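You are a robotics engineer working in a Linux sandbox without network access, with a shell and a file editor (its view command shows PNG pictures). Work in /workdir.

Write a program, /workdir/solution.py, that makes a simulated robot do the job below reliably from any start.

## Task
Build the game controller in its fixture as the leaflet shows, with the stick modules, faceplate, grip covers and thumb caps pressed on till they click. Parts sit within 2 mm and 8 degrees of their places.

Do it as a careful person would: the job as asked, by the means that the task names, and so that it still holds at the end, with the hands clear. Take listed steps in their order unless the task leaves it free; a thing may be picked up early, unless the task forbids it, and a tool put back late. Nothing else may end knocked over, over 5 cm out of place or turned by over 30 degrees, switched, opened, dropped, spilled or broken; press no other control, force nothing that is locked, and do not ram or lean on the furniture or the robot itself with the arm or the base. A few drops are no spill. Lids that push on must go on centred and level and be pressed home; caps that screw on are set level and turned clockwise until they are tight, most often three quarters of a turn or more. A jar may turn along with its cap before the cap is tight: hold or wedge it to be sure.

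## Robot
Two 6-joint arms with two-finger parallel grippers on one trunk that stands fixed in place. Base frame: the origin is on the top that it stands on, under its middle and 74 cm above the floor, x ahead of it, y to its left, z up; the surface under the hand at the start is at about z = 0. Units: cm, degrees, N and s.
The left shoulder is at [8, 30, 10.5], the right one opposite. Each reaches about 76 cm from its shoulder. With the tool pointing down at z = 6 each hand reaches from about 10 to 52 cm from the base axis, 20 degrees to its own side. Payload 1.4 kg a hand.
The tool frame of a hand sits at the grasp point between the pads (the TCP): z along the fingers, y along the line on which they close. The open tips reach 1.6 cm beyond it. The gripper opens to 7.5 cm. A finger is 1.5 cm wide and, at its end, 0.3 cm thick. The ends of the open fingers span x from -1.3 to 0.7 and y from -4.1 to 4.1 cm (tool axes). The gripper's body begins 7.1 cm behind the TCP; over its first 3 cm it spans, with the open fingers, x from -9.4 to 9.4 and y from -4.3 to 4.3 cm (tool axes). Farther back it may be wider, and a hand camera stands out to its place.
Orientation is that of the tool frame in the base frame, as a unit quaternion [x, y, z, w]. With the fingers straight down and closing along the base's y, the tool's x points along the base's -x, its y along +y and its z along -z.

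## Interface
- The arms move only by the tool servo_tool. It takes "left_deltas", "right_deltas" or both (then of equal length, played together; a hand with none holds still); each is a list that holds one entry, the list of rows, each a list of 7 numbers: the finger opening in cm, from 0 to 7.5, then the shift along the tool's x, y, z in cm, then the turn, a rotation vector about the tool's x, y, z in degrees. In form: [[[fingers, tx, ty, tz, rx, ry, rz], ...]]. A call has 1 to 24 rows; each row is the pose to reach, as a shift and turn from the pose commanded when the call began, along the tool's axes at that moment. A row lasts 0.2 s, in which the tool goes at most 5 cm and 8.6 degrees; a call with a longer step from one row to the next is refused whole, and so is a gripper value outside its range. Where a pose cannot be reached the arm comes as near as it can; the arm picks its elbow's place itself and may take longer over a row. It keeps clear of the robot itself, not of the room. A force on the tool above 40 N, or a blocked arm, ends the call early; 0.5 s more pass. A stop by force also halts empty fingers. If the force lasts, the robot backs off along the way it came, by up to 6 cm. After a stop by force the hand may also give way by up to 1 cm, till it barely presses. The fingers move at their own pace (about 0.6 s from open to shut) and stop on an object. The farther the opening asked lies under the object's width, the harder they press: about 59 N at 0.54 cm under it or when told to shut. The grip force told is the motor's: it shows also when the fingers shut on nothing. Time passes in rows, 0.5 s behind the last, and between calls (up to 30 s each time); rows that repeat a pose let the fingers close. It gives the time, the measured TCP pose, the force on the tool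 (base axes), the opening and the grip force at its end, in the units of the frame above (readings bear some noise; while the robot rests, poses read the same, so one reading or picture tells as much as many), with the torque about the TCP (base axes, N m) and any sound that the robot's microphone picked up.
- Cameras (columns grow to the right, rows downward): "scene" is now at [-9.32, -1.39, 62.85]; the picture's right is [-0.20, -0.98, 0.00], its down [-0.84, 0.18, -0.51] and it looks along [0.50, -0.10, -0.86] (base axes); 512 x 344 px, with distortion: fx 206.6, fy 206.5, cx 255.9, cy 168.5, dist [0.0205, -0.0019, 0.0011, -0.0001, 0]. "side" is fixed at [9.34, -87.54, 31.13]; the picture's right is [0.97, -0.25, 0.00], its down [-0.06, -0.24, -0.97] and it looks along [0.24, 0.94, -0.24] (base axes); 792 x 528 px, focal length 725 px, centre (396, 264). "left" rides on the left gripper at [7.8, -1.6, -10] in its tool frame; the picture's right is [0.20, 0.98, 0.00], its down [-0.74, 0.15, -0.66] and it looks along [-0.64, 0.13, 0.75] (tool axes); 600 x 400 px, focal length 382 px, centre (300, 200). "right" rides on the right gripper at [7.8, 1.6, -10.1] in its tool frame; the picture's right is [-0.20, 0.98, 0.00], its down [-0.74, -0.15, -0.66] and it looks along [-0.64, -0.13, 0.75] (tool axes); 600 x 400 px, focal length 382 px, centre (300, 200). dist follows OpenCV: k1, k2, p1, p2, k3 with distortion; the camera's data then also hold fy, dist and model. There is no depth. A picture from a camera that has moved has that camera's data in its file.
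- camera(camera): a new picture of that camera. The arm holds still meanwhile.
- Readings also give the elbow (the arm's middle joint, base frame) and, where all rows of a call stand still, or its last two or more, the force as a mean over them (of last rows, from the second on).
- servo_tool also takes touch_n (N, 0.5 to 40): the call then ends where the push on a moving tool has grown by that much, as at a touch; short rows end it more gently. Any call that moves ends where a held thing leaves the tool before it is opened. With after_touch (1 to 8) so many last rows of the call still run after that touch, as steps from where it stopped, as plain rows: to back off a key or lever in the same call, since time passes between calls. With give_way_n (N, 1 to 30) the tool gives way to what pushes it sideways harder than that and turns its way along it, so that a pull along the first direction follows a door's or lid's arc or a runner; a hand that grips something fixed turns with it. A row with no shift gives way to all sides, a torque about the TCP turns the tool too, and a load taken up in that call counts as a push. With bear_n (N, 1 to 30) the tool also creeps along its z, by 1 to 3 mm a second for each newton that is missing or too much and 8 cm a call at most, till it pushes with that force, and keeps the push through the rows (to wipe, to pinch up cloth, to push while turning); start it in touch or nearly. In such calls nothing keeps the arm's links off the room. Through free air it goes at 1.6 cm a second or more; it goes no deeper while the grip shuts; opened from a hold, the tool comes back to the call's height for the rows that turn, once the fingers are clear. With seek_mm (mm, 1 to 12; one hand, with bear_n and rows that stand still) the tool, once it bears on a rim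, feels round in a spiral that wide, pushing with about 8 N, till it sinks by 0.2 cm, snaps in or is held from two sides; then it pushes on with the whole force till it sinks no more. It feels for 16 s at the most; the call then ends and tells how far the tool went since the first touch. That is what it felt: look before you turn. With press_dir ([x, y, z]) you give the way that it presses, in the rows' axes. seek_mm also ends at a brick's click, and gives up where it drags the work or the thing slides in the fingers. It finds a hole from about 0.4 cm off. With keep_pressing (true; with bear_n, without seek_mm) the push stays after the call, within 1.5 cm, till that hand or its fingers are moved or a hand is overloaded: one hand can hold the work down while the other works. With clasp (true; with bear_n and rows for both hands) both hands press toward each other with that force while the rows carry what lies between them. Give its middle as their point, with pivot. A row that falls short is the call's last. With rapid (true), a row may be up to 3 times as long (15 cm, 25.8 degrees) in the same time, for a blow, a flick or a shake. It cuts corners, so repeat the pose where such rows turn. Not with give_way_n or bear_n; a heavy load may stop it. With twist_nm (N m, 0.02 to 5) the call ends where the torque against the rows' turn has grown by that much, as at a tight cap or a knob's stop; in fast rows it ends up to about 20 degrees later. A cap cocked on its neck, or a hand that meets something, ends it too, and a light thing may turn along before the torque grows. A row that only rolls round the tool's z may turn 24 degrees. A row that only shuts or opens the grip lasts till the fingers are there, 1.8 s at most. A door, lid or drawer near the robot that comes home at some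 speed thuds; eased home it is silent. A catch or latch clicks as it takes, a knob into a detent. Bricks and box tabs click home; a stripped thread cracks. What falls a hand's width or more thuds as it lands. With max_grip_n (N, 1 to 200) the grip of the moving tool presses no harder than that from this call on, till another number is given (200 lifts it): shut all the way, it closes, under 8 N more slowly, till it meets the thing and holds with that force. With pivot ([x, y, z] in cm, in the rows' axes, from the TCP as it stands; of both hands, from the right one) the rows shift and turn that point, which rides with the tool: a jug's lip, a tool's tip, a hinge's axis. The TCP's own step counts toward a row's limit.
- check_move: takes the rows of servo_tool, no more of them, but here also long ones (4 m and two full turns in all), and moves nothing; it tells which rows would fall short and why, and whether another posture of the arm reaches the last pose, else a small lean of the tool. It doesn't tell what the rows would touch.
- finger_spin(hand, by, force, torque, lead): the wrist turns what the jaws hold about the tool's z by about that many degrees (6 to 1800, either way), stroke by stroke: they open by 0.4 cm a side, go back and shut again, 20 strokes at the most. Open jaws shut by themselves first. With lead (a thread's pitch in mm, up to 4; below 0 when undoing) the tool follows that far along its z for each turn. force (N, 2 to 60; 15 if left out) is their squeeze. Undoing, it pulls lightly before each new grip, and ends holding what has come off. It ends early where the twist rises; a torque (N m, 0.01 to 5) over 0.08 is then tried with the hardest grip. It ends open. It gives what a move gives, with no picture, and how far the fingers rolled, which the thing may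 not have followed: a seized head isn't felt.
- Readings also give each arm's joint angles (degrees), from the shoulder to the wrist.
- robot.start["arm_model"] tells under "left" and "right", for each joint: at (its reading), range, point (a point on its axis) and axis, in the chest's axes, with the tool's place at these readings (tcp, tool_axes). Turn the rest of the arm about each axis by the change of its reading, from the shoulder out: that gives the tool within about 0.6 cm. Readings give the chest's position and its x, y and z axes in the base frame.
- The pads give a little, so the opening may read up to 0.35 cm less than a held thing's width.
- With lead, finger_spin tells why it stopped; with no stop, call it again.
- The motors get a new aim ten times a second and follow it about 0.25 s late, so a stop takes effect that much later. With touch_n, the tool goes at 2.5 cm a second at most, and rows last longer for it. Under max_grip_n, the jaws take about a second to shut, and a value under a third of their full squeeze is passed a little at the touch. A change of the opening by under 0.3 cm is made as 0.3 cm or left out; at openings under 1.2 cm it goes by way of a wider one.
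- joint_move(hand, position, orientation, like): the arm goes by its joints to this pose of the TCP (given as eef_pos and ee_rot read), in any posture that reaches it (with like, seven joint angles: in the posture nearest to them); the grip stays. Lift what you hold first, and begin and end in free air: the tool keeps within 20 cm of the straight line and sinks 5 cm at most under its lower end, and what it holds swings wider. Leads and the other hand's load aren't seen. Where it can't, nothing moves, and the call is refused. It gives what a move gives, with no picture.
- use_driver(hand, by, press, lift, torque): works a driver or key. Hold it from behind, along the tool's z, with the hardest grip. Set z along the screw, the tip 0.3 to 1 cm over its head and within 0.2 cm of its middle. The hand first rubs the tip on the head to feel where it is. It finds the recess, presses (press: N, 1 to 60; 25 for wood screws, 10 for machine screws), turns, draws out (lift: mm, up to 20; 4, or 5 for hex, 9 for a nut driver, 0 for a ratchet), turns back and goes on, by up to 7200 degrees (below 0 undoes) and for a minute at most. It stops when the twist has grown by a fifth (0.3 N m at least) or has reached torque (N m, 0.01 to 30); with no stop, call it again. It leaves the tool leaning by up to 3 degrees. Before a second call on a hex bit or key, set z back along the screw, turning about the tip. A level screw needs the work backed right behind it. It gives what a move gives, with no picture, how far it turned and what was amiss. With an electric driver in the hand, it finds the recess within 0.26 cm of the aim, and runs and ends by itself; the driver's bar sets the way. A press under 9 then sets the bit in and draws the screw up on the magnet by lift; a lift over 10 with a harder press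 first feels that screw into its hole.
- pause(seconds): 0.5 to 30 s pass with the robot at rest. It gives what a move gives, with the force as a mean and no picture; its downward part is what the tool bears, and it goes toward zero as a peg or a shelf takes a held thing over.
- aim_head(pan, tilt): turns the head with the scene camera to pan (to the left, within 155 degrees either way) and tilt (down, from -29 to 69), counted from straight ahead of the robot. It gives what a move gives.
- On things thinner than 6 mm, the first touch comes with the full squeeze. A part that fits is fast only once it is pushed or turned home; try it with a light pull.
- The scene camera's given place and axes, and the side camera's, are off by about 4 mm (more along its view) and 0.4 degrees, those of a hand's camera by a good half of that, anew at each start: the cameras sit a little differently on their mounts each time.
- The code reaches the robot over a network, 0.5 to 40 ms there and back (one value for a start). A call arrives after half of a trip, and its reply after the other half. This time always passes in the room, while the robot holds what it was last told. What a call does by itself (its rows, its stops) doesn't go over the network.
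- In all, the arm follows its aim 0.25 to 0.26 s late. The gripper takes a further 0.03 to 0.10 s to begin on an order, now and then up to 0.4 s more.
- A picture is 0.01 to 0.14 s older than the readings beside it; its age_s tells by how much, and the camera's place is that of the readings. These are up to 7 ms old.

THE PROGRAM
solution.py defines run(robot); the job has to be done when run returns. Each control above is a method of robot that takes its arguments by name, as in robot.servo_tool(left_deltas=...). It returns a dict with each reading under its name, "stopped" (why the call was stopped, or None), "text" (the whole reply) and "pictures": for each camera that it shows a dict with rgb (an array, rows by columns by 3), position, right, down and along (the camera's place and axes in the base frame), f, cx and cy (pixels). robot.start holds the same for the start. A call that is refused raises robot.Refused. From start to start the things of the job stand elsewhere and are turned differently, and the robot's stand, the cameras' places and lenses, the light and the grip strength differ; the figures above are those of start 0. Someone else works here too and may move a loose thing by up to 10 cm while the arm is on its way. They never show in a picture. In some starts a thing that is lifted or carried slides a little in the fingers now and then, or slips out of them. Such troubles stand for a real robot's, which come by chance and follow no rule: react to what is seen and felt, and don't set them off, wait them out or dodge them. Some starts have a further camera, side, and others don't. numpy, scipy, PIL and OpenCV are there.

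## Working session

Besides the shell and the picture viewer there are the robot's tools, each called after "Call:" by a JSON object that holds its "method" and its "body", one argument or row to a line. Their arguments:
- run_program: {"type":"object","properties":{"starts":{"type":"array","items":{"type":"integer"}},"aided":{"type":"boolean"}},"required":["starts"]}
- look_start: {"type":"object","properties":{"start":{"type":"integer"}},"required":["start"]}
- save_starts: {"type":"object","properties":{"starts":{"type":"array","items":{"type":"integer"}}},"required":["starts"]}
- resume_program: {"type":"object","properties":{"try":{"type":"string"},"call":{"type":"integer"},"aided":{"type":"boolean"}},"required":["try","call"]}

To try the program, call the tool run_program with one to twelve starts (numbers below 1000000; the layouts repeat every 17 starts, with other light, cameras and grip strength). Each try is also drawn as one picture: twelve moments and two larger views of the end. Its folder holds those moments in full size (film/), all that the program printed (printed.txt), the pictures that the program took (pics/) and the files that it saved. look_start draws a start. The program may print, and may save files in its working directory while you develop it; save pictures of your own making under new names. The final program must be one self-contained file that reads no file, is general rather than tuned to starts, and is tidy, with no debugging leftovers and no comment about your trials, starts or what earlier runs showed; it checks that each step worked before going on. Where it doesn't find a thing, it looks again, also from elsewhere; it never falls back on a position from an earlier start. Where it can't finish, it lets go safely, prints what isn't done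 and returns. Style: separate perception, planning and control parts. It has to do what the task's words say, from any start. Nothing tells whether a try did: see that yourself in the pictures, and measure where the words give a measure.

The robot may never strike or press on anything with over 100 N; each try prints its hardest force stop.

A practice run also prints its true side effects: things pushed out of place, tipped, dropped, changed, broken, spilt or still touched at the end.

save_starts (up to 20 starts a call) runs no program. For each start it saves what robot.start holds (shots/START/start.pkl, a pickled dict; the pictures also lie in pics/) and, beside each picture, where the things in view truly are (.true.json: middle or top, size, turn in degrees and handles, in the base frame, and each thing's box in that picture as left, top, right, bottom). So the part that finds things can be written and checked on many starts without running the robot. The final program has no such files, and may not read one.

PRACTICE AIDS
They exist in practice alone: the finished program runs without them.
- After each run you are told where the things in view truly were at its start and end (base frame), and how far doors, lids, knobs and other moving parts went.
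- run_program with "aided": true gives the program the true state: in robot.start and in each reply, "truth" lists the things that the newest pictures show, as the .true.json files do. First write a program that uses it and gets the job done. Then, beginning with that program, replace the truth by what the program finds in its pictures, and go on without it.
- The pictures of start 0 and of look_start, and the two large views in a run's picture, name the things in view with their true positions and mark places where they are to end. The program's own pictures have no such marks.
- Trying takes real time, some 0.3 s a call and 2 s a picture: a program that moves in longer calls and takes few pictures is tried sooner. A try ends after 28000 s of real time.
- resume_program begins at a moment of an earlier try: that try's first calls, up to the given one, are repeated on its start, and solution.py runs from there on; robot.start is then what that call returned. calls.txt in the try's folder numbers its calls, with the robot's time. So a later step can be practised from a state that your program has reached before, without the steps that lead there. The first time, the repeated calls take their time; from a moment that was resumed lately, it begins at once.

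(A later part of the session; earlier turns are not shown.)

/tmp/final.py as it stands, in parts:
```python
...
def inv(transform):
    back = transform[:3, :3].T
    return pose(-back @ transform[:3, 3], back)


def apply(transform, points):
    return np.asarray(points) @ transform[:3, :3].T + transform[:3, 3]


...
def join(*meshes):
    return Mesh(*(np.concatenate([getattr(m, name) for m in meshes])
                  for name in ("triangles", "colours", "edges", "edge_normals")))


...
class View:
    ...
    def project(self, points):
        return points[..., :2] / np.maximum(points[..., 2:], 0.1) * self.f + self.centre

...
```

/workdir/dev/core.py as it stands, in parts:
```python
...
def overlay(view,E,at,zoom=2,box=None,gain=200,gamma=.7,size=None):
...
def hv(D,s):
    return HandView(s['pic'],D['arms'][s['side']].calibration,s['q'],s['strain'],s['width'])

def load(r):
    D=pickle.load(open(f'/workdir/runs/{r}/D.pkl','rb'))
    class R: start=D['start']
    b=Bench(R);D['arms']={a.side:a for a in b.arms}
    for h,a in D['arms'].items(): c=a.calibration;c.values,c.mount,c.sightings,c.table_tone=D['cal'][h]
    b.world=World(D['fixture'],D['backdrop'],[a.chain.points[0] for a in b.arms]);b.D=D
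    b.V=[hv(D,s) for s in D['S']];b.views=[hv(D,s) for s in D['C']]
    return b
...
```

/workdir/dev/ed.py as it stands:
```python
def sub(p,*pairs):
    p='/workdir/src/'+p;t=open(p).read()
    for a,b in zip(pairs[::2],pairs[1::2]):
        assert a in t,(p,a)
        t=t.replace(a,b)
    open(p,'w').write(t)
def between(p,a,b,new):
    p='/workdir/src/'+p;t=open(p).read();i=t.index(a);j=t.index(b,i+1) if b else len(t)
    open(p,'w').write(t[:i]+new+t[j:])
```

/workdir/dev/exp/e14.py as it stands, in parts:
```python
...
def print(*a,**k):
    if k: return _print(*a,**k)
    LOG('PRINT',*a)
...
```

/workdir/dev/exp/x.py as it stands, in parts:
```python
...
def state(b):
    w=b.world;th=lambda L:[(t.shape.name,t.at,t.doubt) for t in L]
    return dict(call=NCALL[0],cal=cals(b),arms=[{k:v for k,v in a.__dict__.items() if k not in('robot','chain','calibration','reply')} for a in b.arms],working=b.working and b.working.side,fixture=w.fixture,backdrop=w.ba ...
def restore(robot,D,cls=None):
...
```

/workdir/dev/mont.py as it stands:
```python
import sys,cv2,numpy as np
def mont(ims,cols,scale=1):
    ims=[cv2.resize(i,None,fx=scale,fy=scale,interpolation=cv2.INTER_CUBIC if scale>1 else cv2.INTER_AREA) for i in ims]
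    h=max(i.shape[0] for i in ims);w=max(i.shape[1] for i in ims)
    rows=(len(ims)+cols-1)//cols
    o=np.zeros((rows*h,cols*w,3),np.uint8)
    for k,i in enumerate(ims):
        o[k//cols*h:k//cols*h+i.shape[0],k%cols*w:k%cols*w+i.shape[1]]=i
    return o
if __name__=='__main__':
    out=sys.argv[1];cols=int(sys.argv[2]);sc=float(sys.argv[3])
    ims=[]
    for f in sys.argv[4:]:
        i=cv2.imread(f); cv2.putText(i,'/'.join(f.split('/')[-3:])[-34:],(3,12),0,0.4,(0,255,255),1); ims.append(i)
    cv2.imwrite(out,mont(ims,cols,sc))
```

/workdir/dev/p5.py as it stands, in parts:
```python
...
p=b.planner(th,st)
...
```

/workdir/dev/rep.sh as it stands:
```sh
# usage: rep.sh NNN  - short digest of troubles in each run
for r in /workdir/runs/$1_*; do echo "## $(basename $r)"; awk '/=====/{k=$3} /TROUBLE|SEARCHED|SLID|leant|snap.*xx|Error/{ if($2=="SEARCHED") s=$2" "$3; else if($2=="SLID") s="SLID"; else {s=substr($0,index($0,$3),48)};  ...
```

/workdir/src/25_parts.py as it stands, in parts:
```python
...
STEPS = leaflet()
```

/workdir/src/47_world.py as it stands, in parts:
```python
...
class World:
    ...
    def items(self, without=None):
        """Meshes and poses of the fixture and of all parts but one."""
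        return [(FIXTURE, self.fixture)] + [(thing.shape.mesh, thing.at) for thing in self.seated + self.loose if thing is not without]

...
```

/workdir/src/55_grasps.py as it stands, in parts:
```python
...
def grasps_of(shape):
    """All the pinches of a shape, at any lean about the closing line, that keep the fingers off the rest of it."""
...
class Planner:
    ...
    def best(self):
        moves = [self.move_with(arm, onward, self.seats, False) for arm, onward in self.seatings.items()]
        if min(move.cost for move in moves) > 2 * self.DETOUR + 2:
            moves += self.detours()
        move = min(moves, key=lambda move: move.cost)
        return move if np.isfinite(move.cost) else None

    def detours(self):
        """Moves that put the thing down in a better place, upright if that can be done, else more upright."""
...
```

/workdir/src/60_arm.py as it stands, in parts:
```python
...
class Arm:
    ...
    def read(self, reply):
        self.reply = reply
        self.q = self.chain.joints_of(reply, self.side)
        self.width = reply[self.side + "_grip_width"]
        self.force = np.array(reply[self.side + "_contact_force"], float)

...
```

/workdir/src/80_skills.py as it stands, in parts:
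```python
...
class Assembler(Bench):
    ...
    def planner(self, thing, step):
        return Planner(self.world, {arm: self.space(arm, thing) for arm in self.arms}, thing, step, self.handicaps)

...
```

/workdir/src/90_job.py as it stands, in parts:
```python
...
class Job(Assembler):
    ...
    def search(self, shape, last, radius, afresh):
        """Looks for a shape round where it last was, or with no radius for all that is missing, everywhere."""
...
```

Call:
{"method": "run_program", "body": {
  "starts": [43,44,45,46,47,49,50,68,65,57]
}}

```text
start 43: the program ran to its end; ended at 1517 s after 1374 calls; force stops 0; side effects: none; picture: runs/027_start43/film.png
truly, at the start (base frame, cm): battery pack middle [44.7, 8.5, 0.5], turned 56.0 degrees; main circuit board middle [42.4, 25.4, 1.8], turned -97.0 degrees; rumble motor middle [18.3, 31.0, 0.7], turned -59.0 degrees; shoulder button middle [24.0, 43.4, 0.8], turned 178.0 degrees; rumble motor middle [29.0, 26.4, 1.1], turned -160.0 degrees; shoulder button middle [40.1, -0.2, 0.8], turned 77.0 degrees; yellow face button middle [30.7, -8.3, 0.9], turned 177.0 degrees; red face button middle [11.6, -16.9, 0.9], turned -111.0 degrees; blue face button middle [49.9, 6.4, 0.9], turned 180.0 degrees; green face button middle [15.2, -21.6, 0.9], turned 133.0 degrees; direction pad middle [44.2, 1.5, 1.0], turned -96.0 degrees; centre button middle [33.2, -33.5, 0.8], turned 87.0 degrees; white faceplate middle [40.9, -19.2, 1.5], turned -90.0 degrees; orange stick module middle [17.9, 0.9, 1.1], turned 166.0 degrees; orange thumb cap middle [29.9, -18.4, 1.3], turned -32.0 degrees; left grip cover middle [32.7, 19.4, 1.4], turned 70.0 degrees
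truly, at the end (base frame, cm): battery pack middle [32.7, 4.0, 2.0], turned 90.0 degrees; main circuit board middle [32.9, 4.0, 3.0], turned -90.0 degrees; rumble motor middle [28.7, 10.5, 2.9], turned -90.0 degrees; shoulder button middle [36.2, 8.1, 2.8], turned -90.0 degrees; rumble motor middle [28.7, -2.5, 2.9], turned -90.0 degrees; shoulder button middle [36.2, 0.1, 2.8], turned -90.0 degrees; yellow face button middle [34.6, -1.3, 4.4], turned -166.0 degrees; red face button middle [33.4, -2.5, 4.4], turned -52.0 degrees; blue face button middle [32.2, -1.3, 4.4], turned -60.0 degrees; green face button middle [33.4, -0.1, 4.4], turned -82.0 degrees; direction pad middle [33.3, 9.3, 4.5], turned -180.0 degrees; centre button middle [34.5, 4.0, 4.3], turned -90.0 degrees; white faceplate middle [33.2, 4.0, 3.8], turned -90.0 degrees; orange stick module middle [32.0, 6.0, 3.8], turned -90.0 degrees; orange thumb cap middle [32.0, 6.1, 5.0], turned 147.0 degrees; left grip cover middle [28.4, 10.2, 3.7], turned -90.0 degrees
done
1033

start 44: the program ran to its end; ended at 1038 s after 804 calls; force stops 0; side effects: none; picture: runs/027_start44/film.png
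truly, at the start (base frame, cm): battery pack middle [34.7, 36.6, 0.5], turned 139.0 degrees; main circuit board middle [41.6, 17.2, 1.8], turned -90.0 degrees; rumble motor middle [20.1, 2.4, 0.7], turned 145.0 degrees; shoulder button middle [30.8, 30.8, 0.8], turned -97.0 degrees; rumble motor middle [48.2, 14.6, 0.7], turned -127.0 degrees; shoulder button middle [43.9, 3.6, 0.8], turned 102.0 degrees; yellow face button middle [41.5, -4.3, 0.9], turned 123.0 degrees; red face button middle [42.1, -1.2, 0.9], turned -179.0 degrees; blue face button middle [38.6, -16.8, 0.9], turned 141.0 degrees; direction pad middle [24.6, -40.2, 1.0], turned 140.0 degrees; centre button middle [40.8, -9.7, 0.8], turned -72.0 degrees; white faceplate middle [40.9, -29.2, 1.5], turned -90.0 degrees; orange stick module middle [19.0, 25.3, 1.1], turned -33.0 degrees; orange thumb cap middle [22.6, -14.9, 0.9], turned -70.0 degrees; left grip cover middle [47.7, 9.1, 1.0], turned -162.0 degrees; purple stick module middle [43.0, -15.4, 1.1], turned -15.0 degrees
truly, at the end (base frame, cm): battery pack middle [32.8, -6.1, 2.5], turned 87.0 degrees; main circuit board middle [41.6, 17.2, 1.8], turned -90.0 degrees; rumble motor middle [29.0, 0.6, 3.1], turned -93.0 degrees; shoulder button middle [30.8, 30.8, 0.8], turned -97.0 degrees; rumble motor middle [28.3, -12.4, 3.1], turned -93.0 degrees; shoulder button middle [14.3, 0.6, 0.8], turned 150.0 degrees; yellow face button middle [41.5, -4.3, 0.9], turned 123.0 degrees; red face button middle [42.1, -1.2, 0.9], turned -179.0 degrees; direction pad middle [24.6, -40.2, 1.0], turned 140.0 degrees; centre button middle [40.8, -9.7, 0.8], turned -72.0 degrees; white faceplate middle [40.9, -29.2, 1.5], turned -90.0 degrees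; orange stick module middle [19.0, 25.3, 1.1], turned -33.0 degrees; orange thumb cap middle [22.6, -14.9, 0.9], turned -70.0 degrees; left grip cover middle [47.7, 9.1, 1.0], turned -162.0 degrees; purple stick module middle [43.0, -15.4, 1.1], turned -15.0 degrees; purple thumb cap middle [51.5, -28.4, 0.9], turned 7.0 degrees
3 the shoulder button could not be seated
718

start 45: the program ran to its end; ended at 1574 s after 1428 calls; force stops 0; side effects: none; picture: runs/027_start45/film.png
truly, at the start (base frame, cm): battery pack middle [30.4, 32.1, 0.9], turned 171.0 degrees; main circuit board middle [41.6, 27.2, 1.8], turned -90.0 degrees; rumble motor middle [16.9, 31.3, 0.7], turned -149.0 degrees; shoulder button middle [16.8, 17.3, 0.8], turned 162.0 degrees; rumble motor middle [15.3, 23.3, 0.7], turned -77.0 degrees; shoulder button middle [27.7, -7.9, 0.8], turned 74.0 degrees; yellow face button middle [12.4, -16.0, 0.9], turned -78.0 degrees; red face button middle [14.0, -24.6, 0.9], turned 28.0 degrees; blue face button middle [26.8, -26.4, 1.3], turned -2.0 degrees; direction pad middle [10.3, -10.9, 1.0], turned 19.0 degrees; centre button middle [48.4, -25.4, 0.8], turned 138.0 degrees; white faceplate middle [40.0, -18.0, 1.5], turned 83.0 degrees; orange stick module middle [17.3, 9.4, 1.1], turned 36.0 degrees; orange thumb cap middle [52.8, -31.4, 0.9], turned 89.0 degrees; left grip cover middle [56.2, 28.4, 1.0], turned -143.0 degrees; purple stick module middle [44.9, 2.3, 1.1], turned 177.0 degrees
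truly, at the end (base frame, cm): battery pack middle [32.7, 4.0, 2.0], turned -89.0 degrees; main circuit board middle [32.9, 4.0, 3.0], turned -89.0 degrees; rumble motor middle [28.6, 10.5, 2.9], turned -89.0 degrees; shoulder button middle [36.3, 0.1, 2.8], turned -89.0 degrees; rumble motor middle [28.8, -2.5, 2.9], turned -89.0 degrees; shoulder button middle [36.1, 8.1, 2.8], turned -89.0 degrees; yellow face button middle [34.7, -1.2, 4.4], turned -174.0 degrees; red face button middle [33.5, -2.5, 4.4], turned -43.0 degrees; blue face button middle [32.3, -1.3, 4.4], turned 105.0 degrees; green face button middle [33.5, -0.1, 4.4], turned 33.0 degrees; direction pad middle [33.3, 9.3, 4.5], turned -89.0 degrees; centre button middle [34.6, 4.1, 4.3], turned -89.0 degrees; white faceplate middle [33.3, 4.0, 3.8], turned -89.0 degrees; orange stick module middle [32.0, 6.0, 3.8], turned -88.0 degrees; orange thumb cap middle [32.0, 6.1, 5.0], turned 133.0 degrees; left grip cover middle [28.3, 10.2, 3.7], turned -89.0 degrees
done
1096

start 46: the program ran to its end; ended at 1348 s after 1196 calls; force stops 0; side effects: none; picture: runs/027_start46/film.png
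truly, at the start (base frame, cm): battery pack middle [26.4, 17.4, 0.9], turned 11.0 degrees; main circuit board middle [41.6, 17.2, 1.8], turned -90.0 degrees; rumble motor middle [15.5, 0.1, 0.7], turned -121.0 degrees; shoulder button middle [24.2, 34.9, 0.8], turned -91.0 degrees; rumble motor middle [50.2, 18.4, 0.7], turned 119.0 degrees; shoulder button middle [43.5, 3.9, 0.8], turned 93.0 degrees; red face button middle [23.1, -29.4, 1.3], turned 76.0 degrees; blue face button middle [49.5, -17.4, 0.9], turned -110.0 degrees; green face button middle [41.3, -15.6, 0.9], turned 63.0 degrees; direction pad middle [46.9, -9.9, 1.0], turned -30.0 degrees; centre button middle [23.4, -7.1, 0.8], turned 9.0 degrees; white faceplate middle [39.3, -30.2, 1.5], turned -95.0 degrees; orange stick module middle [25.7, 29.1, 1.1], turned -58.0 degrees; orange thumb cap middle [45.4, -0.3, 0.9], turned 176.0 degrees; left grip cover middle [16.2, 19.0, 1.0], turned 144.0 degrees; purple stick module middle [29.8, 9.1, 1.5], turned -32.0 degrees
truly, at the end (base frame, cm): battery pack middle [32.7, -6.0, 2.0], turned 90.0 degrees; main circuit board middle [32.9, -6.0, 3.0], turned -90.0 degrees; rumble motor middle [28.6, 0.5, 2.9], turned -90.0 degrees; shoulder button middle [36.2, -2.0, 2.8], turned -90.0 degrees; rumble motor middle [28.7, -12.5, 2.9], turned -90.0 degrees; shoulder button middle [36.2, -10.0, 2.8], turned -90.0 degrees; red face button middle [33.4, -12.5, 4.4], turned -132.0 degrees; blue face button middle [32.2, -11.3, 4.4], turned -4.0 degrees; green face button middle [33.4, -10.1, 4.4], turned 34.0 degrees; direction pad middle [33.3, -0.7, 4.5], turned 0.0 degrees; centre button middle [34.6, -6.0, 4.3], turned 90.0 degrees; white faceplate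 middle [33.2, -6.0, 3.8], turned -90.0 degrees; orange stick module middle [32.0, -4.0, 3.8], turned -89.0 degrees; orange thumb cap middle [32.0, -3.9, 5.0], turned -172.0 degrees; left grip cover middle [28.3, 0.1, 3.7], turned -90.0 degrees; purple stick module middle [32.1, -8.2, 3.8], turned -90.0 degrees
done
944

start 47: the program ran to its end; ended at 1850 s after 1695 calls; force stops 0; side effects: none; picture: runs/027_start47/film.png
truly, at the start (base frame, cm): battery pack middle [47.0, 3.7, 0.5], turned -45.0 degrees; main circuit board middle [41.6, 27.2, 1.8], turned -90.0 degrees; rumble motor middle [21.5, 5.4, 0.7], turned 125.0 degrees; shoulder button middle [45.9, 40.7, 0.8], turned 122.0 degrees; rumble motor middle [54.8, 26.2, 0.7], turned 12.0 degrees; shoulder button middle [25.2, 32.6, 1.2], turned 141.0 degrees; yellow face button middle [31.7, -33.8, 0.9], turned -65.0 degrees; red face button middle [51.2, -22.7, 0.9], turned 169.0 degrees; blue face button middle [34.8, -10.2, 1.3], turned -23.0 degrees; green face button middle [44.5, 9.5, 0.9], turned 74.0 degrees; direction pad middle [30.1, -24.9, 1.4], turned -61.0 degrees; centre button middle [26.6, -16.5, 1.2], turned -90.0 degrees; white faceplate middle [40.9, -19.2, 1.5], turned -90.0 degrees; orange stick module middle [46.1, 14.8, 1.1], turned 71.0 degrees; orange thumb cap middle [16.7, -6.6, 0.9], turned -36.0 degrees; left grip cover middle [13.0, 40.3, 1.0], turned -138.0 degrees
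truly, at the end (base frame, cm): battery pack middle [32.7, 4.0, 2.0], turned 90.0 degrees; main circuit board middle [32.9, 4.0, 3.0], turned -90.0 degrees; rumble motor middle [28.7, 10.4, 2.9], turned -90.0 degrees; shoulder button middle [36.2, 8.0, 2.8], turned -90.0 degrees; rumble motor middle [28.6, -2.6, 2.9], turned -90.0 degrees; shoulder button middle [36.2, 0.0, 2.8], turned -90.0 degrees; yellow face button middle [34.5, -1.3, 4.4], turned 146.0 degrees; red face button middle [33.3, -2.5, 4.4], turned 156.0 degrees; blue face button middle [32.1, -1.3, 4.4], turned -4.0 degrees; green face button middle [33.3, -0.1, 4.4], turned 19.0 degrees; direction pad middle [33.4, 9.3, 4.5], turned 0.0 degrees; centre button middle [34.5, 4.0, 4.3], turned -90.0 degrees; white faceplate middle [33.2, 4.0, 3.8], turned -90.0 degrees; orange stick module middle [32.0, 6.0, 3.8], turned -90.0 degrees; orange thumb cap middle [32.0, 6.1, 5.0], turned -40.0 degrees; left grip cover middle [28.4, 10.2, 3.7], turned -91.0 degrees
done
1253

start 49: the program ran to its end; ended at 1175 s after 1076 calls; force stops 0; side effects: none; picture: runs/027_start49/film.png
truly, at the start (base frame, cm): battery pack middle [45.6, 22.7, 0.5], turned 120.0 degrees; main circuit board middle [43.6, 46.1, 1.8], turned -94.0 degrees; rumble motor middle [16.6, 38.2, 0.7], turned 22.0 degrees; shoulder button middle [18.7, 53.4, 0.8], turned -140.0 degrees; rumble motor middle [46.6, 30.3, 0.7], turned 171.0 degrees; shoulder button middle [20.9, 33.3, 0.8], turned -124.0 degrees; yellow face button middle [39.1, 20.9, 0.9], turned -97.0 degrees; red face button middle [49.9, 14.5, 0.9], turned -153.0 degrees; blue face button middle [32.3, -2.7, 1.3], turned 57.0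 degrees; green face button middle [13.1, 3.5, 0.9], turned -61.0 degrees; direction pad middle [18.8, 17.0, 1.0], turned -102.0 degrees; centre button middle [45.6, 12.8, 0.8], turned -29.0 degrees; white faceplate middle [41.7, -0.8, 1.5], turned -91.0 degrees; orange stick module middle [7.6, 48.0, 1.1], turned 25.0 degrees; orange thumb cap middle [18.2, 23.1, 0.9], turned -88.0 degrees; left grip cover middle [41.4, 64.3, 1.0], turned -62.0 degrees
truly, at the end (base frame, cm): battery pack middle [32.7, 24.0, 2.0], turned 91.0 degrees; main circuit board middle [32.9, 24.0, 3.0], turned -90.0 degrees; rumble motor middle [28.7, 17.5, 2.9], turned -90.0 degrees; shoulder button middle [36.2, 20.0, 2.8], turned -90.0 degrees; rumble motor middle [28.7, 30.5, 2.9], turned -90.0 degrees; shoulder button middle [36.2, 28.0, 2.8], turned -90.0 degrees; yellow face button middle [34.6, 18.7, 4.4], turned 161.0 degrees; red face button middle [33.4, 17.5, 4.4], turned 40.0 degrees; blue face button middle [32.2, 18.7, 4.4], turned -143.0 degrees; green face button middle [33.4, 19.9, 4.4], turned -53.0 degrees; direction pad middle [33.3, 29.3, 4.5], turned -90.0 degrees; centre button middle [34.6, 24.0, 4.3], turned 90.0 degrees; white faceplate middle [33.2, 24.0, 3.8], turned -89.0 degrees; orange stick module middle [32.0, 26.0, 3.8], turned -90.0 degrees; orange thumb cap middle [32.0, 26.1, 5.0], turned 169.0 degrees; left grip cover middle [28.3, 30.2, 3.7], turned -90.0 degrees
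done
895

start 50: the program ran to its end; ended at 1551 s after 1425 calls; force stops 0; side effects: none; picture: runs/027_start50/film.png
truly, at the start (base frame, cm): battery pack middle [30.7, 13.8, 0.9], turned -56.0 degrees; main circuit board middle [41.0, 11.9, 1.8], turned -91.0 degrees; rumble motor middle [19.6, 25.5, 0.7], turned 169.0 degrees; shoulder button middle [49.2, -5.9, 0.8], turned 150.0 degrees; rumble motor middle [10.1, 15.8, 0.7], turned -73.0 degrees; shoulder button middle [37.5, 26.8, 0.8], turned 59.0 degrees; yellow face button middle [22.6, -21.1, 0.9], turned 22.0 degrees; red face button middle [19.8, -8.9, 0.9], turned -162.0 degrees; blue face button middle [47.2, -20.1, 0.9], turned -143.0 degrees; green face button middle [20.4, -45.5, 0.9], turned -46.0 degrees; direction pad middle [12.6, -23.2, 1.0], turned -130.0 degrees; centre button middle [17.3, -26.6, 0.8], turned -148.0 degrees; white faceplate middle [40.9, -34.2, 1.5], turned -90.0 degrees; orange stick module middle [19.2, 13.3, 1.1], turned -78.0 degrees; orange thumb cap middle [18.5, -23.2, 0.9], turned 8.0 degrees; left grip cover middle [43.3, 29.4, 1.0], turned 120.0 degrees
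truly, at the end (base frame, cm): battery pack middle [32.7, -11.0, 2.0], turned -91.0 degrees; main circuit board middle [32.9, -11.1, 3.0], turned -91.0 degrees; rumble motor middle [28.6, -17.5, 2.9], turned -91.0 degrees; shoulder button middle [36.1, -15.1, 2.8], turned -91.0 degrees; rumble motor middle [28.8, -4.5, 2.9], turned -91.0 degrees; shoulder button middle [36.3, -7.2, 2.8], turned -91.0 degrees; yellow face button middle [34.5, -16.4, 4.4], turned -159.0 degrees; red face button middle [33.3, -17.6, 4.4], turned -150.0 degrees; blue face button middle [32.1, -16.4, 4.4], turned -61.0 degrees; green face button middle [33.3, -15.2, 4.4], turned -19.0 degrees; direction pad middle [12.6, -23.2, 1.0], turned -130.0 degrees; centre button middle [34.6, -11.1, 4.3], turned 89.0 degrees; white faceplate middle [33.3, -11.1, 3.8], turned -91.0 degrees; orange stick module middle [32.1, -9.1, 3.8], turned -91.0 degrees; orange thumb cap middle [18.5, -23.2, 0.9], turned 8.0 degrees; left grip cover middle [28.5, -4.8, 3.7], turned -91.0 degrees
16 the direction pad could not be seated
1050

start 68: the program did not end by itself; ended at 558 s after 428 calls; force stops 0; side effects: none; picture: runs/027_start68/film.png
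truly, at the start (base frame, cm): battery pack middle [43.4, -12.3, 0.5], turned -24.0 degrees; main circuit board middle [41.6, 17.2, 1.8], turned -90.0 degrees; rumble motor middle [19.7, 21.7, 0.7], turned 141.0 degrees; shoulder button middle [41.1, 28.2, 1.1], turned -147.0 degrees; rumble motor middle [26.4, 32.1, 0.7], turned 128.0 degrees; shoulder button middle [50.0, 6.1, 0.8], turned 97.0 degrees; yellow face button middle [42.1, -2.3, 0.9], turned -110.0 degrees; red face button middle [20.4, -33.1, 0.9], turned -147.0 degrees; green face button middle [30.3, -28.2, 1.3], turned 12.0 degrees; direction pad middle [43.0, -6.2, 1.0], turned 174.0 degrees; centre button middle [45.0, -17.5, 0.8], turned 21.0 degrees; white faceplate middle [40.9, -29.2, 1.5], turned -90.0 degrees; orange stick module middle [46.7, -0.8, 1.1], turned -163.0 degrees; orange thumb cap middle [18.0, -6.2, 0.9], turned 178.0 degrees; left grip cover middle [33.8, 20.7, 1.4], turned 116.0 degrees; purple stick module middle [18.3, -13.3, 1.1], turned 64.0 degrees
truly, at the end (base frame, cm): battery pack middle [32.7, -6.1, 2.0], turned -91.0 degrees; main circuit board middle [41.6, 17.2, 1.8], turned -90.0 degrees; rumble motor middle [28.6, -12.5, 2.9], turned -91.0 degrees; shoulder button middle [41.1, 28.2, 1.1], turned -147.0 degrees; rumble motor middle [28.8, 0.5, 2.9], turned -91.0 degrees; shoulder button middle [36.3, -2.1, 2.8], turned -91.0 degrees; yellow face button middle [42.1, -2.3, 0.9], turned -110.0 degrees; red face button middle [20.4, -33.1, 0.9], turned -147.0 degrees; green face button middle [30.3, -28.2, 1.3], turned 12.0 degrees; direction pad middle [43.0, -6.2, 1.0], turned 174.0 degrees; centre button middle [45.0, -17.5, 0.8], turned 21.0 degrees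; white faceplate middle [40.9, -29.2, 1.5], turned -90.0 degrees; orange stick module middle [46.7, -0.8, 1.1], turned -163.0 degrees; orange thumb cap middle [18.0, -6.2, 0.9], turned 178.0 degrees; left grip cover middle [33.8, 20.7, 1.4], turned 116.0 degrees; purple stick module middle [18.3, -13.3, 1.1], turned 64.0 degrees

start 65: the program did not end by itself; ended at 686 s after 580 calls; force stops 0; side effects: none; picture: runs/027_start65/film.png
truly, at the start (base frame, cm): battery pack middle [17.4, 2.8, 0.5], turned 34.0 degrees; main circuit board middle [41.6, 17.2, 1.8], turned -90.0 degrees; rumble motor middle [26.8, 15.5, 1.1], turned 143.0 degrees; shoulder button middle [34.1, 19.0, 1.2], turned -167.0 degrees; rumble motor middle [49.9, 27.0, 0.7], turned 119.0 degrees; shoulder button middle [49.1, 7.1, 0.8], turned -71.0 degrees; yellow face button middle [12.4, -11.0, 0.9], turned -73.0 degrees; red face button middle [40.4, -42.7, 0.9], turned -158.0 degrees; blue face button middle [47.7, -4.7, 0.9], turned 123.0 degrees; green face button middle [22.7, -10.6, 0.9], turned 63.0 degrees; direction pad middle [22.8, -31.3, 1.0], turned 179.0 degrees; centre button middle [26.2, -29.6, 1.2], turned -76.0 degrees; white faceplate middle [35.8, -30.7, 1.5], turned 55.0 degrees; orange stick module middle [19.4, -3.6, 1.1], turned -164.0 degrees; orange thumb cap middle [23.6, -17.2, 0.9], turned -73.0 degrees; left grip cover middle [47.5, 1.5, 1.0], turned -124.0 degrees
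truly, at the end (base frame, cm): battery pack middle [32.7, -5.9, 2.0], turned 90.0 degrees; main circuit board middle [41.6, 17.2, 1.8], turned -90.0 degrees; rumble motor middle [28.7, -12.5, 2.9], turned -90.0 degrees; shoulder button middle [34.1, 19.0, 1.2], turned -167.0 degrees; rumble motor middle [28.6, 0.5, 2.9], turned -90.0 degrees; shoulder button middle [36.2, -1.9, 2.8], turned -90.0 degrees; yellow face button middle [12.4, -11.0, 0.9], turned -73.0 degrees; red face button middle [40.4, -42.7, 0.9], turned -158.0 degrees; blue face button middle [47.7, -4.7, 0.9], turned 123.0 degrees; green face button middle [22.7, -10.6, 0.9], turned 63.0 degrees; direction pad middle [22.8, -31.3, 1.0], turned 179.0 degrees; centre button middle [26.2, -29.6, 1.2], turned -76.0 degrees; white faceplate middle [35.8, -30.7, 1.5], turned 55.0 degrees; orange stick module middle [19.4, -3.6, 1.1], turned -164.0 degrees; orange thumb cap middle [23.6, -17.2, 0.9], turned -73.0 degrees; left grip cover middle [47.5, 1.5, 1.0], turned -124.0 degrees

start 57: the program ran to its end; ended at 1841 s after 1671 calls; force stops 0; side effects: none; picture: runs/027_start57/film.png
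truly, at the start (base frame, cm): battery pack middle [44.7, 12.7, 0.5], turned 20.0 degrees; main circuit board middle [42.5, 28.5, 1.8], turned -85.0 degrees; rumble motor middle [20.3, 24.1, 0.7], turned 82.0 degrees; shoulder button middle [45.3, -0.3, 0.8], turned 65.0 degrees; rumble motor middle [14.5, 13.2, 0.7], turned 32.0 degrees; shoulder button middle [9.9, 1.4, 0.8], turned -78.0 degrees; red face button middle [31.1, -8.6, 0.9], turned 103.0 degrees; blue face button middle [47.0, 6.6, 0.9], turned 46.0 degrees; green face button middle [20.3, -4.2, 0.9], turned -124.0 degrees; direction pad middle [42.9, -5.3, 1.0], turned 144.0 degrees; centre button middle [37.4, -32.9, 0.8], turned 96.0 degrees; white faceplate middle [40.9, -19.2, 1.5], turned -90.0 degrees; orange stick module middle [22.5, 29.1, 1.1], turned 118.0 degrees; orange thumb cap middle [33.1, -33.0, 0.9], turned 151.0 degrees; left grip cover middle [28.9, 46.3, 1.0], turned -6.0 degrees; purple stick module middle [18.6, 0.2, 1.1], turned 121.0 degrees
truly, at the end (base frame, cm): battery pack middle [32.8, 4.1, 2.0], turned 90.0 degrees; main circuit board middle [33.0, 4.1, 3.0], turned -90.0 degrees; rumble motor middle [28.8, 10.5, 2.9], turned -90.0 degrees; shoulder button middle [36.3, 0.1, 2.8], turned -90.0 degrees; rumble motor middle [28.8, -2.4, 2.9], turned -90.0 degrees; shoulder button middle [36.3, 8.1, 2.8], turned -90.0 degrees; yellow face button middle [34.6, -1.3, 4.4], turned -112.0 degrees; red face button middle [33.4, -2.5, 4.4], turned 55.0 degrees; blue face button middle [32.2, -1.3, 4.4], turned 26.0 degrees; green face button middle [33.4, 0.0, 4.4], turned -145.0 degrees; direction pad middle [33.5, 9.4, 4.5], turned 90.0 degrees; centre button middle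 [34.7, 4.1, 4.3], turned -90.0 degrees; white faceplate middle [33.3, 4.0, 3.8], turned -90.0 degrees; orange stick module middle [32.1, 6.1, 3.8], turned -90.0 degrees; orange thumb cap middle [32.1, 6.2, 5.0], turned -148.0 degrees; left grip cover middle [28.4, 10.2, 3.7], turned -89.0 degrees
done
1235
```

```bash
cd /workdir/runs; for s in 68 65; do tail -n 8 027_start$s/log.txt | cut -c1-160; cat 027_start$s/printed.txt | tail -5; tail -n 2 027_start$s/calls.txt; done; bash ../dev/rep.sh 027 500
```

```text
412 trim [-0.7 -0.9  0.2  0.1 -0.2  0.1]
413 track 0.63
413 trim [ 0.6 -0.8  0.1  0.2 -0.2  0.1]
416 track 0.58
416 LOWERED [-0.01  0.04  0.22 -0.57  0.67  0.04] 0.71
420 CHECK 0.71 0.96 [-0.02 -0.01 -0.    0.1   4.51 -0.58] [0.71 0.69]
420 ===== 4 shoulder button
428 inspect 0.68 [ 0.11 -0.29  0.15] 22.9
427 557.8 s servo_tool
428 557.8 s camera
564 trim [ 0.2 -0.5  0.2  0.1 -0.2  0.8]
565 track 0.71
565 trim [ 0.3  0.1  0.1  0.1 -0.2  0.8]
570 track 0.72
570 LOWERED [ 0.02  0.    0.22  0.18  0.69 -0.86] 0.71
574 CHECK 0.71 0.62 [ 0.   -0.    0.02  0.01  4.03  0.67] [0.71 0.65]
574 ===== 4 shoulder button
580 inspect 0.61 [ 0.15 -0.23  0.01] 0.1
579 686.2 s servo_tool
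580 686.2 s camera
## 027_start43
2@314 SLID; 2@314 SLID; 4@424 SEARCHED 13; 14@1041 SLID; 14@1061 SLID; 
## 027_start44
3@453 the fixture is not seen where it was; 3@492 the fixture is not seen where it was; 3@534 the fixture is not seen where it was; 3@569 the fixture is not seen where it was; 3@573 SLID; 3@607 the fixture is not seen where it was; 3@685 the fixture is not seen where it was; 3@802 the shoulder button could not be seated; 
## 027_start45
2@309 SLID; 2@309 SLID; 12@1045 SLID; 12@1047 SLID; 14@1145 SLID; 14@1157 SLID; 14@1157 SLID; 15@1194 SLID; 15@1209 SLID; 
## 027_start46
2@292 SLID; 2@292 SLID; 9@722 SLID; 9@722 SLID; 15@1024 SLID; 
## 027_start47
6@687 SLID; 6@687 SLID; 8@892 SLID; 8@892 SLID; 8@964 the left grip cover does not go in; 8@968 SLID; 8@968 SLID; 14@1356 SLID; 14@1356 SLID; 14@1399 SLID; 14@1401 SLID; 14@1401 SLID; 17@1618 SLID; 17@1618 SLID; 
## 027_start49
0@169 SLID; 0@169 SLID; 1@191 the left arm has no free way; 2@249 SLID; 3@282 SEARCHED 13; 9@601 the left arm has no free way; 14@848 SLID; 14@850 SLID; 14@850 SLID; 15@907 SLID; 17@957 the left arm has no free way; 18@1033 SLID; 
## 027_start50
0@156 the right arm has no free way; 0@157 the right arm has no free way; 0@158 the right arm has no free way; 1@216 the left arm has no free way; 1@222 the left arm has no free way; 2@311 the battery pack can't be brought there as it is; 2@342 the battery pack can't be brought there as it is; 6@701 SEARCHED 13; 6@724 the fingers missed the orange stick module; 6@734 the left arm has no free way; 13@1155 SLID; 15@1240 SLID; 15@1287 SLID; 16@1292 the right arm has no free way; 16@1293 the right a
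## 027_start57
0@177 SLID; 0@177 SLID; 12@853 SLID; 12@853 SLID; 14@991 SLID; 14@991 SLID; 14@993 SLID; 14@995 SLID; 17@1217 SLID; 17@1217 SLID; 17@1251 SLID; 17@1278 SLID; 17@1278 SLID; 17@1301 the orange thumb cap does not go in; 17@1305 SLID; 17@1305 SLID; 17@1345 SLID; 17@1443 the orange thumb cap does not go in; 17@1494 SLID; 17@1533 SLID; 17@1533 SLID; 18@1642 SLID; 
## 027_start65
1@251 SLID; 1@251 SLID; 1@306 the rumble motor does not go in; 2@423 SLID; 2@423 SLID; 2@454 the battery pack does not go in; 2@458 SLID; 3@537 SLID; 3@537 SLID; 
## 027_start68
0@196 SLID; 0@196 SLID; 1@222 SEARCHED 13; 2@300 SLID; 
```

```bash
cd /workdir/dev; cat p5.py; cat > t0.py <<'EOF'
from core import *
import resource
exec(open('exp/x.py').read().split('def state(b)')[1].join(['def state(b)','']));NCALL=[0]
r,k=sys.argv[1],int(sys.argv[2])
S=pickle.load(open(f'/workdir/runs/{r}/state{k}.pkl','rb'))
class R: pass
b=restore(R,S,Job);st=STEPS[k]
m=lambda:resource.getrusage(0).ru_maxrss//1024
print(m())
th=next(t for t in b.world.loose if t.shape is st.shape);print(th.middle,len(grasps_of(st.shape).costs))
t=time.time();p=b.planner(th,st);print(m(),time.time()-t);mv=p.best();print(m(),time.time()-t,mv.cost,mv.detour);p.detours();print(m(),time.time()-t)
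EOF
python3 t0.py 027_start68 4; python3 t0.py 027_start65 4; free -m
```

```text
import sys,pickle,os
os.chdir('/tmp')
exec(open('/workdir/solution.py').read())
r,k=sys.argv[1],int(sys.argv[2])
D=pickle.load(open(f'/workdir/runs/{r}/state{k}.pkl','rb'))
class R: pass
b=restore(R(),D,Job);st=STEPS[k]
th=next(t for t in b.world.loose if t.shape is st.shape)
p=b.planner(th,st)
for a in b.arms: _print(a.side,'picks',np.isfinite(p.picks[a][0]).sum(),p.picks[a][0].min(),'seat',np.isfinite(p.seatings[a]).sum(),p.seatings[a].min(),'both',(p.picks[a][0].min(0)+p.seatings[a].min(0)).min())
_print(th.at)
G=p.grasps
def desc(k):
    t=G.tools[k];pad=apply(t,PAD_SPOT)
    return f"pad{pad} z{t[:3,2]} y{t[:3,1]} w{G.widths[k]}"
a=b.arms[1]
for k in range(len(G.costs)):
    c,s=p.picks[a][0][:,k].min(),p.seatings[a][:,k].min()
    if np.isfinite(c) or np.isfinite(s): _print(k,desc(k),round(c,1),round(s,1))
122
[41.511 28.149  0.78 ] 2400
136 0.15285086631774902
136 0.15296053886413574 9.301727667558897 False
248 0.9532382488250732
122
[33.818 20.012  1.183] 2400
137 0.14398574829101562
296 1.2189788818359375 5.190078872774788 True
296 2.2835588455200195
               total        used        free      shared  buff/cache   available
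Mem:            3987         392        2307          13        1534        3594
Swap:              0           0           0
```

```bash
dmesg 2>/dev/null | grep -i "out of memory\|killed" | tail -4 | cut -c1-220; cd /workdir/runs; ls -l --time-style=full-iso 027_*/state0.pkl | awk '{print $7,$9}'; grep -v "trim\|track" 027_start44/log.txt | cut -c1-150 | head -50
```

```text
04:18:33.874262192 027_start43/state0.pkl
04:18:26.786681350 027_start44/state0.pkl
04:18:55.590148527 027_start45/state0.pkl
04:18:45.662183249 027_start46/state0.pkl
04:19:10.839896308 027_start47/state0.pkl
04:18:57.956763766 027_start49/state0.pkl
04:18:53.602682330 027_start50/state0.pkl
04:18:09.750680728 027_start57/state0.pkl
04:19:08.290682867 027_start65/state0.pkl
04:18:42.178107617 027_start68/state0.pkl
123   >> right hand would fall short: row 22 (row 22: joint 4 at its end (1 is at the shoulder); short by 7.0 cm and 136.0 degrees; another posture of
123 would miss [22]
151 missing []
151 ===== 0 rumble motor
157 inspect 0.67 [0.07 0.02 0.01] 0.1
157 MOVE left 1.6 [20.74  1.4   0.74] pitch 0 w 1.6 gap 7.4 0 
160 follow 0.73 [ 0.01  0.03 -1.88 -0.3  -0.07  0.43]
163 follow 0.64 [ 0.01  0.02 -0.11 -0.1   0.05 -0.1 ]
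166 grip 1.51 1.6 31.0
167 hold 0.7 [-0.05  0.01 -0.06  0.03 -0.78  0.24]
189 LOWERED [-0.05  0.01  0.25  0.33  0.25 -0.64] 0.43
193 CHECK 0.75 0.78 [-0.   -0.   -0.03  0.23 -0.77 -0.22] [0.75]
193 ===== 1 rumble motor
199 inspect 0.79 [0.06 0.25 0.01] 0.1
199 MOVE left 7.4 [49.34 13.85  0.73] pitch 20 w 1.6 gap 20.1 0 
202 follow 0.67 [ 0.15 -0.16 -1.71 -0.08 -0.44  0.47]
207 follow 0.61 [-0.02 -0.1  -0.21  0.02 -0.05 -0.09]
212 grip 1.5 1.6 25.7
213 hold 0.59 [-0.03  0.01 -0.06  0.03  0.08  0.04]
234 LOWERED [-0.05  0.06  0.38  0.56 -0.16 -0.23] 0.43
269 LOWERED [ 0.01  0.03  0.26  0.5   0.03 -0.7 ] 0.43
273 CHECK 0.77 0.72 [-0.    0.02  0.   -0.48 -0.13 -0.15] [0.77]
273 ===== 2 battery pack
279 inspect 0.86 [0.14 0.07 0.02] 0.3
279 MOVE left 5.1 [35.56 35.96  0.49] pitch 10 w 4.6 gap 14.5 0 
282 follow 0.89 [-0.02 -0.06 -2.31  0.36 -0.78 -0.12]
285 follow 0.9 [-0.01 -0.08  0.01  0.39 -0.69 -0.24]
286 grip 4.49 4.6 30.9
287 hold 0.91 [ 0.08  0.02 -0.02  0.07 -1.49 -0.03]
319 LOWERED [-0.05  0.03  0.25  0.42 -0.03  0.06] 0.48
323 CHECK 0.93 0.74 [ 0.    0.02  0.03  0.22 -0.19  0.35] [0.93]
323 ===== 3 shoulder button
329 inspect 0.81 [ 0.15  0.07 -0.01] 0.1
329 MOVE left 6.8 [44.88  3.01  0.79] pitch 10 w 1.33 gap 18.1 0 [19.88 -0.03]
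333 follow 0.61 [-0.05 -0.07 -2.7   0.14  0.11  0.13]
336 follow 0.53 [-0.03 -0.03 -0.3   0.21  0.07 -0.21]
343 grip 1.27 1.33 27.2
344 hold 0.5 [-0.08  0.04  0.03 -0.07  0.67  0.25]
365 inspect 0.82 [-0.03 -0.   -0.03] 0.1
365 MOVE right 1.5 [19.66 -0.21  0.8 ] pitch 0 w 1.33 gap 11.1 0 
368 follow 0.64 [ 0.16  0.16 -2.12  0.82 -0.47 -0.12]
372 follow 0.59 [ 0.09  0.01 -0.18  0.18 -0.08 -0.19]
375 grip 1.27 1.33 30.4
376 hold 0.61 [-0.01 -0.    0.02 -0.21 -0.36  0.12]
405 LOWERED [-0.02 -0.04  0.58 -0.9   0.12 -0.09] 0.71
409 CHECK 0.64 0.99 [  0.    -0.07   0.28 -24.87   4.37   1.36] [0.33 0.28 0.21 0.24 0.54 0.24]
421 PUSH [0.02 0.25 0.14]
422 press 6 [-1.2 -0.6  6.7]
423 PUSHED False [0.1  0.29 0.09]
426 CHECK 0.63 0.94 [ 0.12  0.02  0.31 -5.01  0.39  2.25] [0.51 0.55]
```

```bash
cd /workdir/runs; grep -v "trim\|track" 027_start44/log.txt | cut -c1-150 | sed -n 51,66p; cd ../dev; cat > vw.py <<'EOF'
# usage: vw.py RUN x,y,z(fixture frame) radius_px call call ...
from core import *
b=load(sys.argv[1]);D=b.D;p=np.array(eval(sys.argv[2]));r=float(sys.argv[3]);ims=[]
calls=[int(c) for c in sys.argv[4:] if '-' not in c]+[k for c in sys.argv[4:] if '-' in c for k in range(int(c.split('-')[0]),int(c.split('-')[1])+1)]
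for s in D['shots']:
    if s['call'] in calls:
        v=hv(D,s);c=v.project(apply(inv(v.camera)@(D['fixture'] if not os.environ.get('W') else np.eye(4)),p))
        im=overlay(v,[],[],box=(c[0]-r,c[1]-r,c[0]+r,c[1]+r),size=380)[:379,:379].copy();cv2.putText(im,str(s['call']),(4,16),0,.55,(0,255,255),1);ims.append(im)
n=min(4,len(ims));ims+=[0*ims[0]]*(-len(ims)%n)
cv2.imwrite('v/s.png',np.vstack([np.hstack(ims[k:k+n]) for k in range(0,len(ims),n)]))
EOF
python3 vw.py 027_start44 4.6,4,3 80 398-453
```

```text
432 inspect 0.2 [ 0.68  0.56 -0.99] 6.9
432 CHECK 0.67 0.88 [ -0.02  -0.12   0.5  -25.     4.19   1.71] [0.25 0.39 0.14 0.1  0.57 0.17]
432 CHECK 0.62 0.94 [  0.04  -0.21   0.35 -25.45   3.2    0.88] [0.2  0.4  0.09 0.33 0.52 0.21]
434 MOVE left 7.9 [37.16 -2.54  3.21] pitch 35 w 1.33 gap 21.3 0 
437 follow 0.72 [ 0.08 -0.3  -2.46 -1.57 -0.15  0.09]
442 follow 0.76 [-0.09  0.02 -0.2  -0.76 -0.15 -0.38]
446 grip 1.26 1.33 30.8
447 hold 0.73 [ 0.    0.02  0.05 -0.11 -0.83 -0.03]
453 TROUBLE the fixture is not seen where it was
453 MISHAP 
453 PRINT Starting again on the shoulder button: the fixture is not seen where it was
476 inspect 0.79 [-0.08 -0.03 -0.02] 0.2
476 MOVE right 5.4 [21.14  4.45  0.8 ] pitch 0 w 2.42 gap 10.9 0 
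479 follow 0.66 [ 0.06  0.13 -2.14  0.06  0.24 -0.54]
482 follow 0.61 [ 0.03  0.16 -0.22  0.09  0.03  0.31]
487 grip 2.29 2.42 30.9
```

View /workdir/dev/v/s.png

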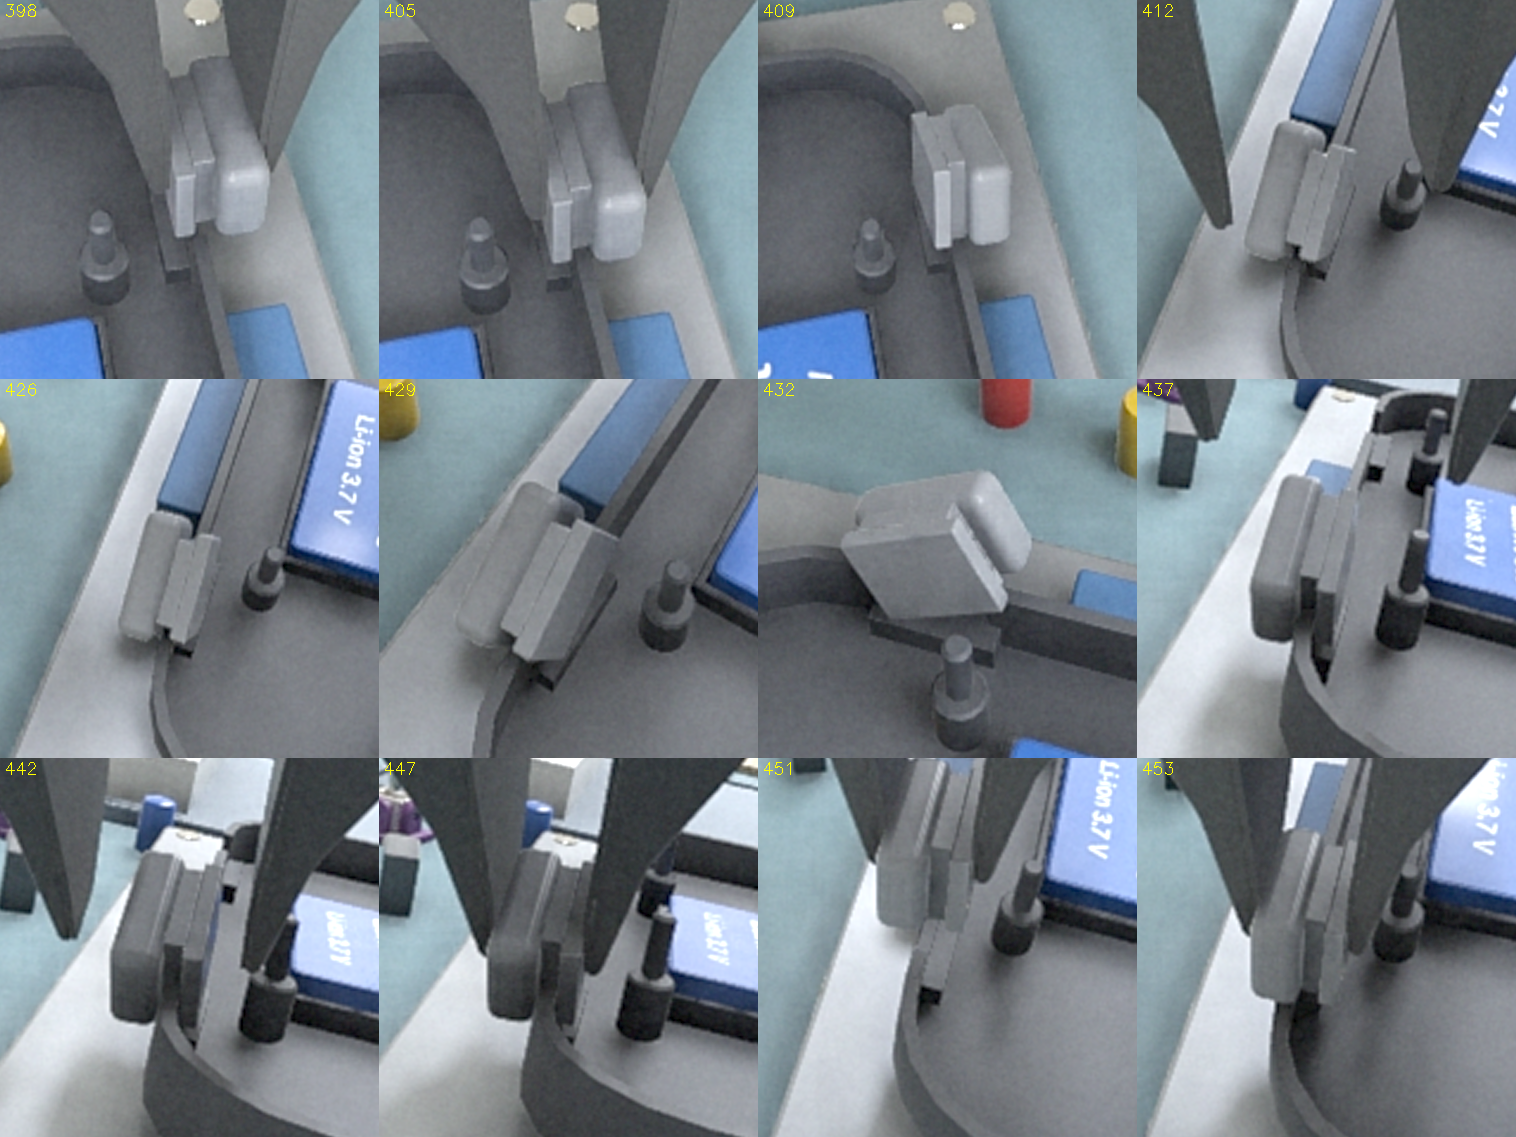

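```bash
cd /workdir/dev; cat > low.py <<'EOF'
import sys,re,glob,collections
T=collections.defaultdict(list)
for f in [f for a in sys.argv[1:] for f in sorted(glob.glob(f'/workdir/runs/{a}*/log.txt'))]:
    for l in open(f):
        if '=====' in l: n=l.split()[-1] if 'button' not in l else l.split()[-2]
        m=re.search(r'LOWERED \[(.*?)\] (.*)',l)
        if m: T[n,float(m[2])].append(float(m[1].split()[2]))
for (n,e),v in T.items(): print(n,e,' '.join(f'{x*100:.0f}' for x in sorted(v)))
EOF
python3 low.py 027; python3 vw.py 027_start44 0,0,2 230 376-390 453 492 534; grep -n "^4[45][0-9] " ../runs/027_start44/log.txt | cut -c1-150
```

```text
motor 0.43 3 6 10 13 14 15 18 20 22 22 22 24 24 24 24 25 26 26 28 29 38 69 73 73
pack 0.48 3 16 16 18 23 24 25 31 35 36 42 43 44
shoulder 0.71 -11 -8 -8 -6 -3 -3 -2 0 0 5 7 11 14 15 16 22 22 23 55 58 73 74
board 1.03 38 44 45 45 48 51 54 108 110
module 0.3 6 6 7 7 8 10 11 11 11 14 14 16 17 24
cover 0.45 10 10 11 12 12 16 16 17 18 18 18 20 20 21 24 27 30
faceplate 0.45 5 5 6 6 7 7 11 62 83
face 1.29 3 16 25 33 37 37 42 43 44 44 47 49 50 56 57 58 58 60 63 68 69 72 75 104 105 105 107 108 123 127
centre 1.25 31 35 40 43 51 56 107
pad 1.29 1 3 25 26 29 106
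cap 0.7 -13 -10 -6 -6 -3 -1 -0 2 4 4 7 8 9 10 10 13 16 23
198:440 trim [ 0.5 -0.   0.3 -0.3 -0.2  0.1]
199:442 follow 0.76 [-0.09  0.02 -0.2  -0.76 -0.15 -0.38]
200:442 trim [-1.3  0.1 -2.7 -0.5 -0.1 -0.3]
201:443 trim [-2.   0.6 -1.4 -0.3  0.1 -0.1]
202:444 trim [-1.5  0.4 -1.5 -0.3 -0.  -0.2]
203:445 trim [-0.1  0.6 -0.4 -0.4 -0.   0. ]
204:446 grip 1.26 1.33 30.8
205:447 hold 0.73 [ 0.    0.02  0.05 -0.11 -0.83 -0.03]
206:451 track 0.66
207:453 TROUBLE the fixture is not seen where it was
208:453 MISHAP 
209:453 PRINT Starting again on the shoulder button: the fixture is not seen where it was
210:457 track 0.55
```

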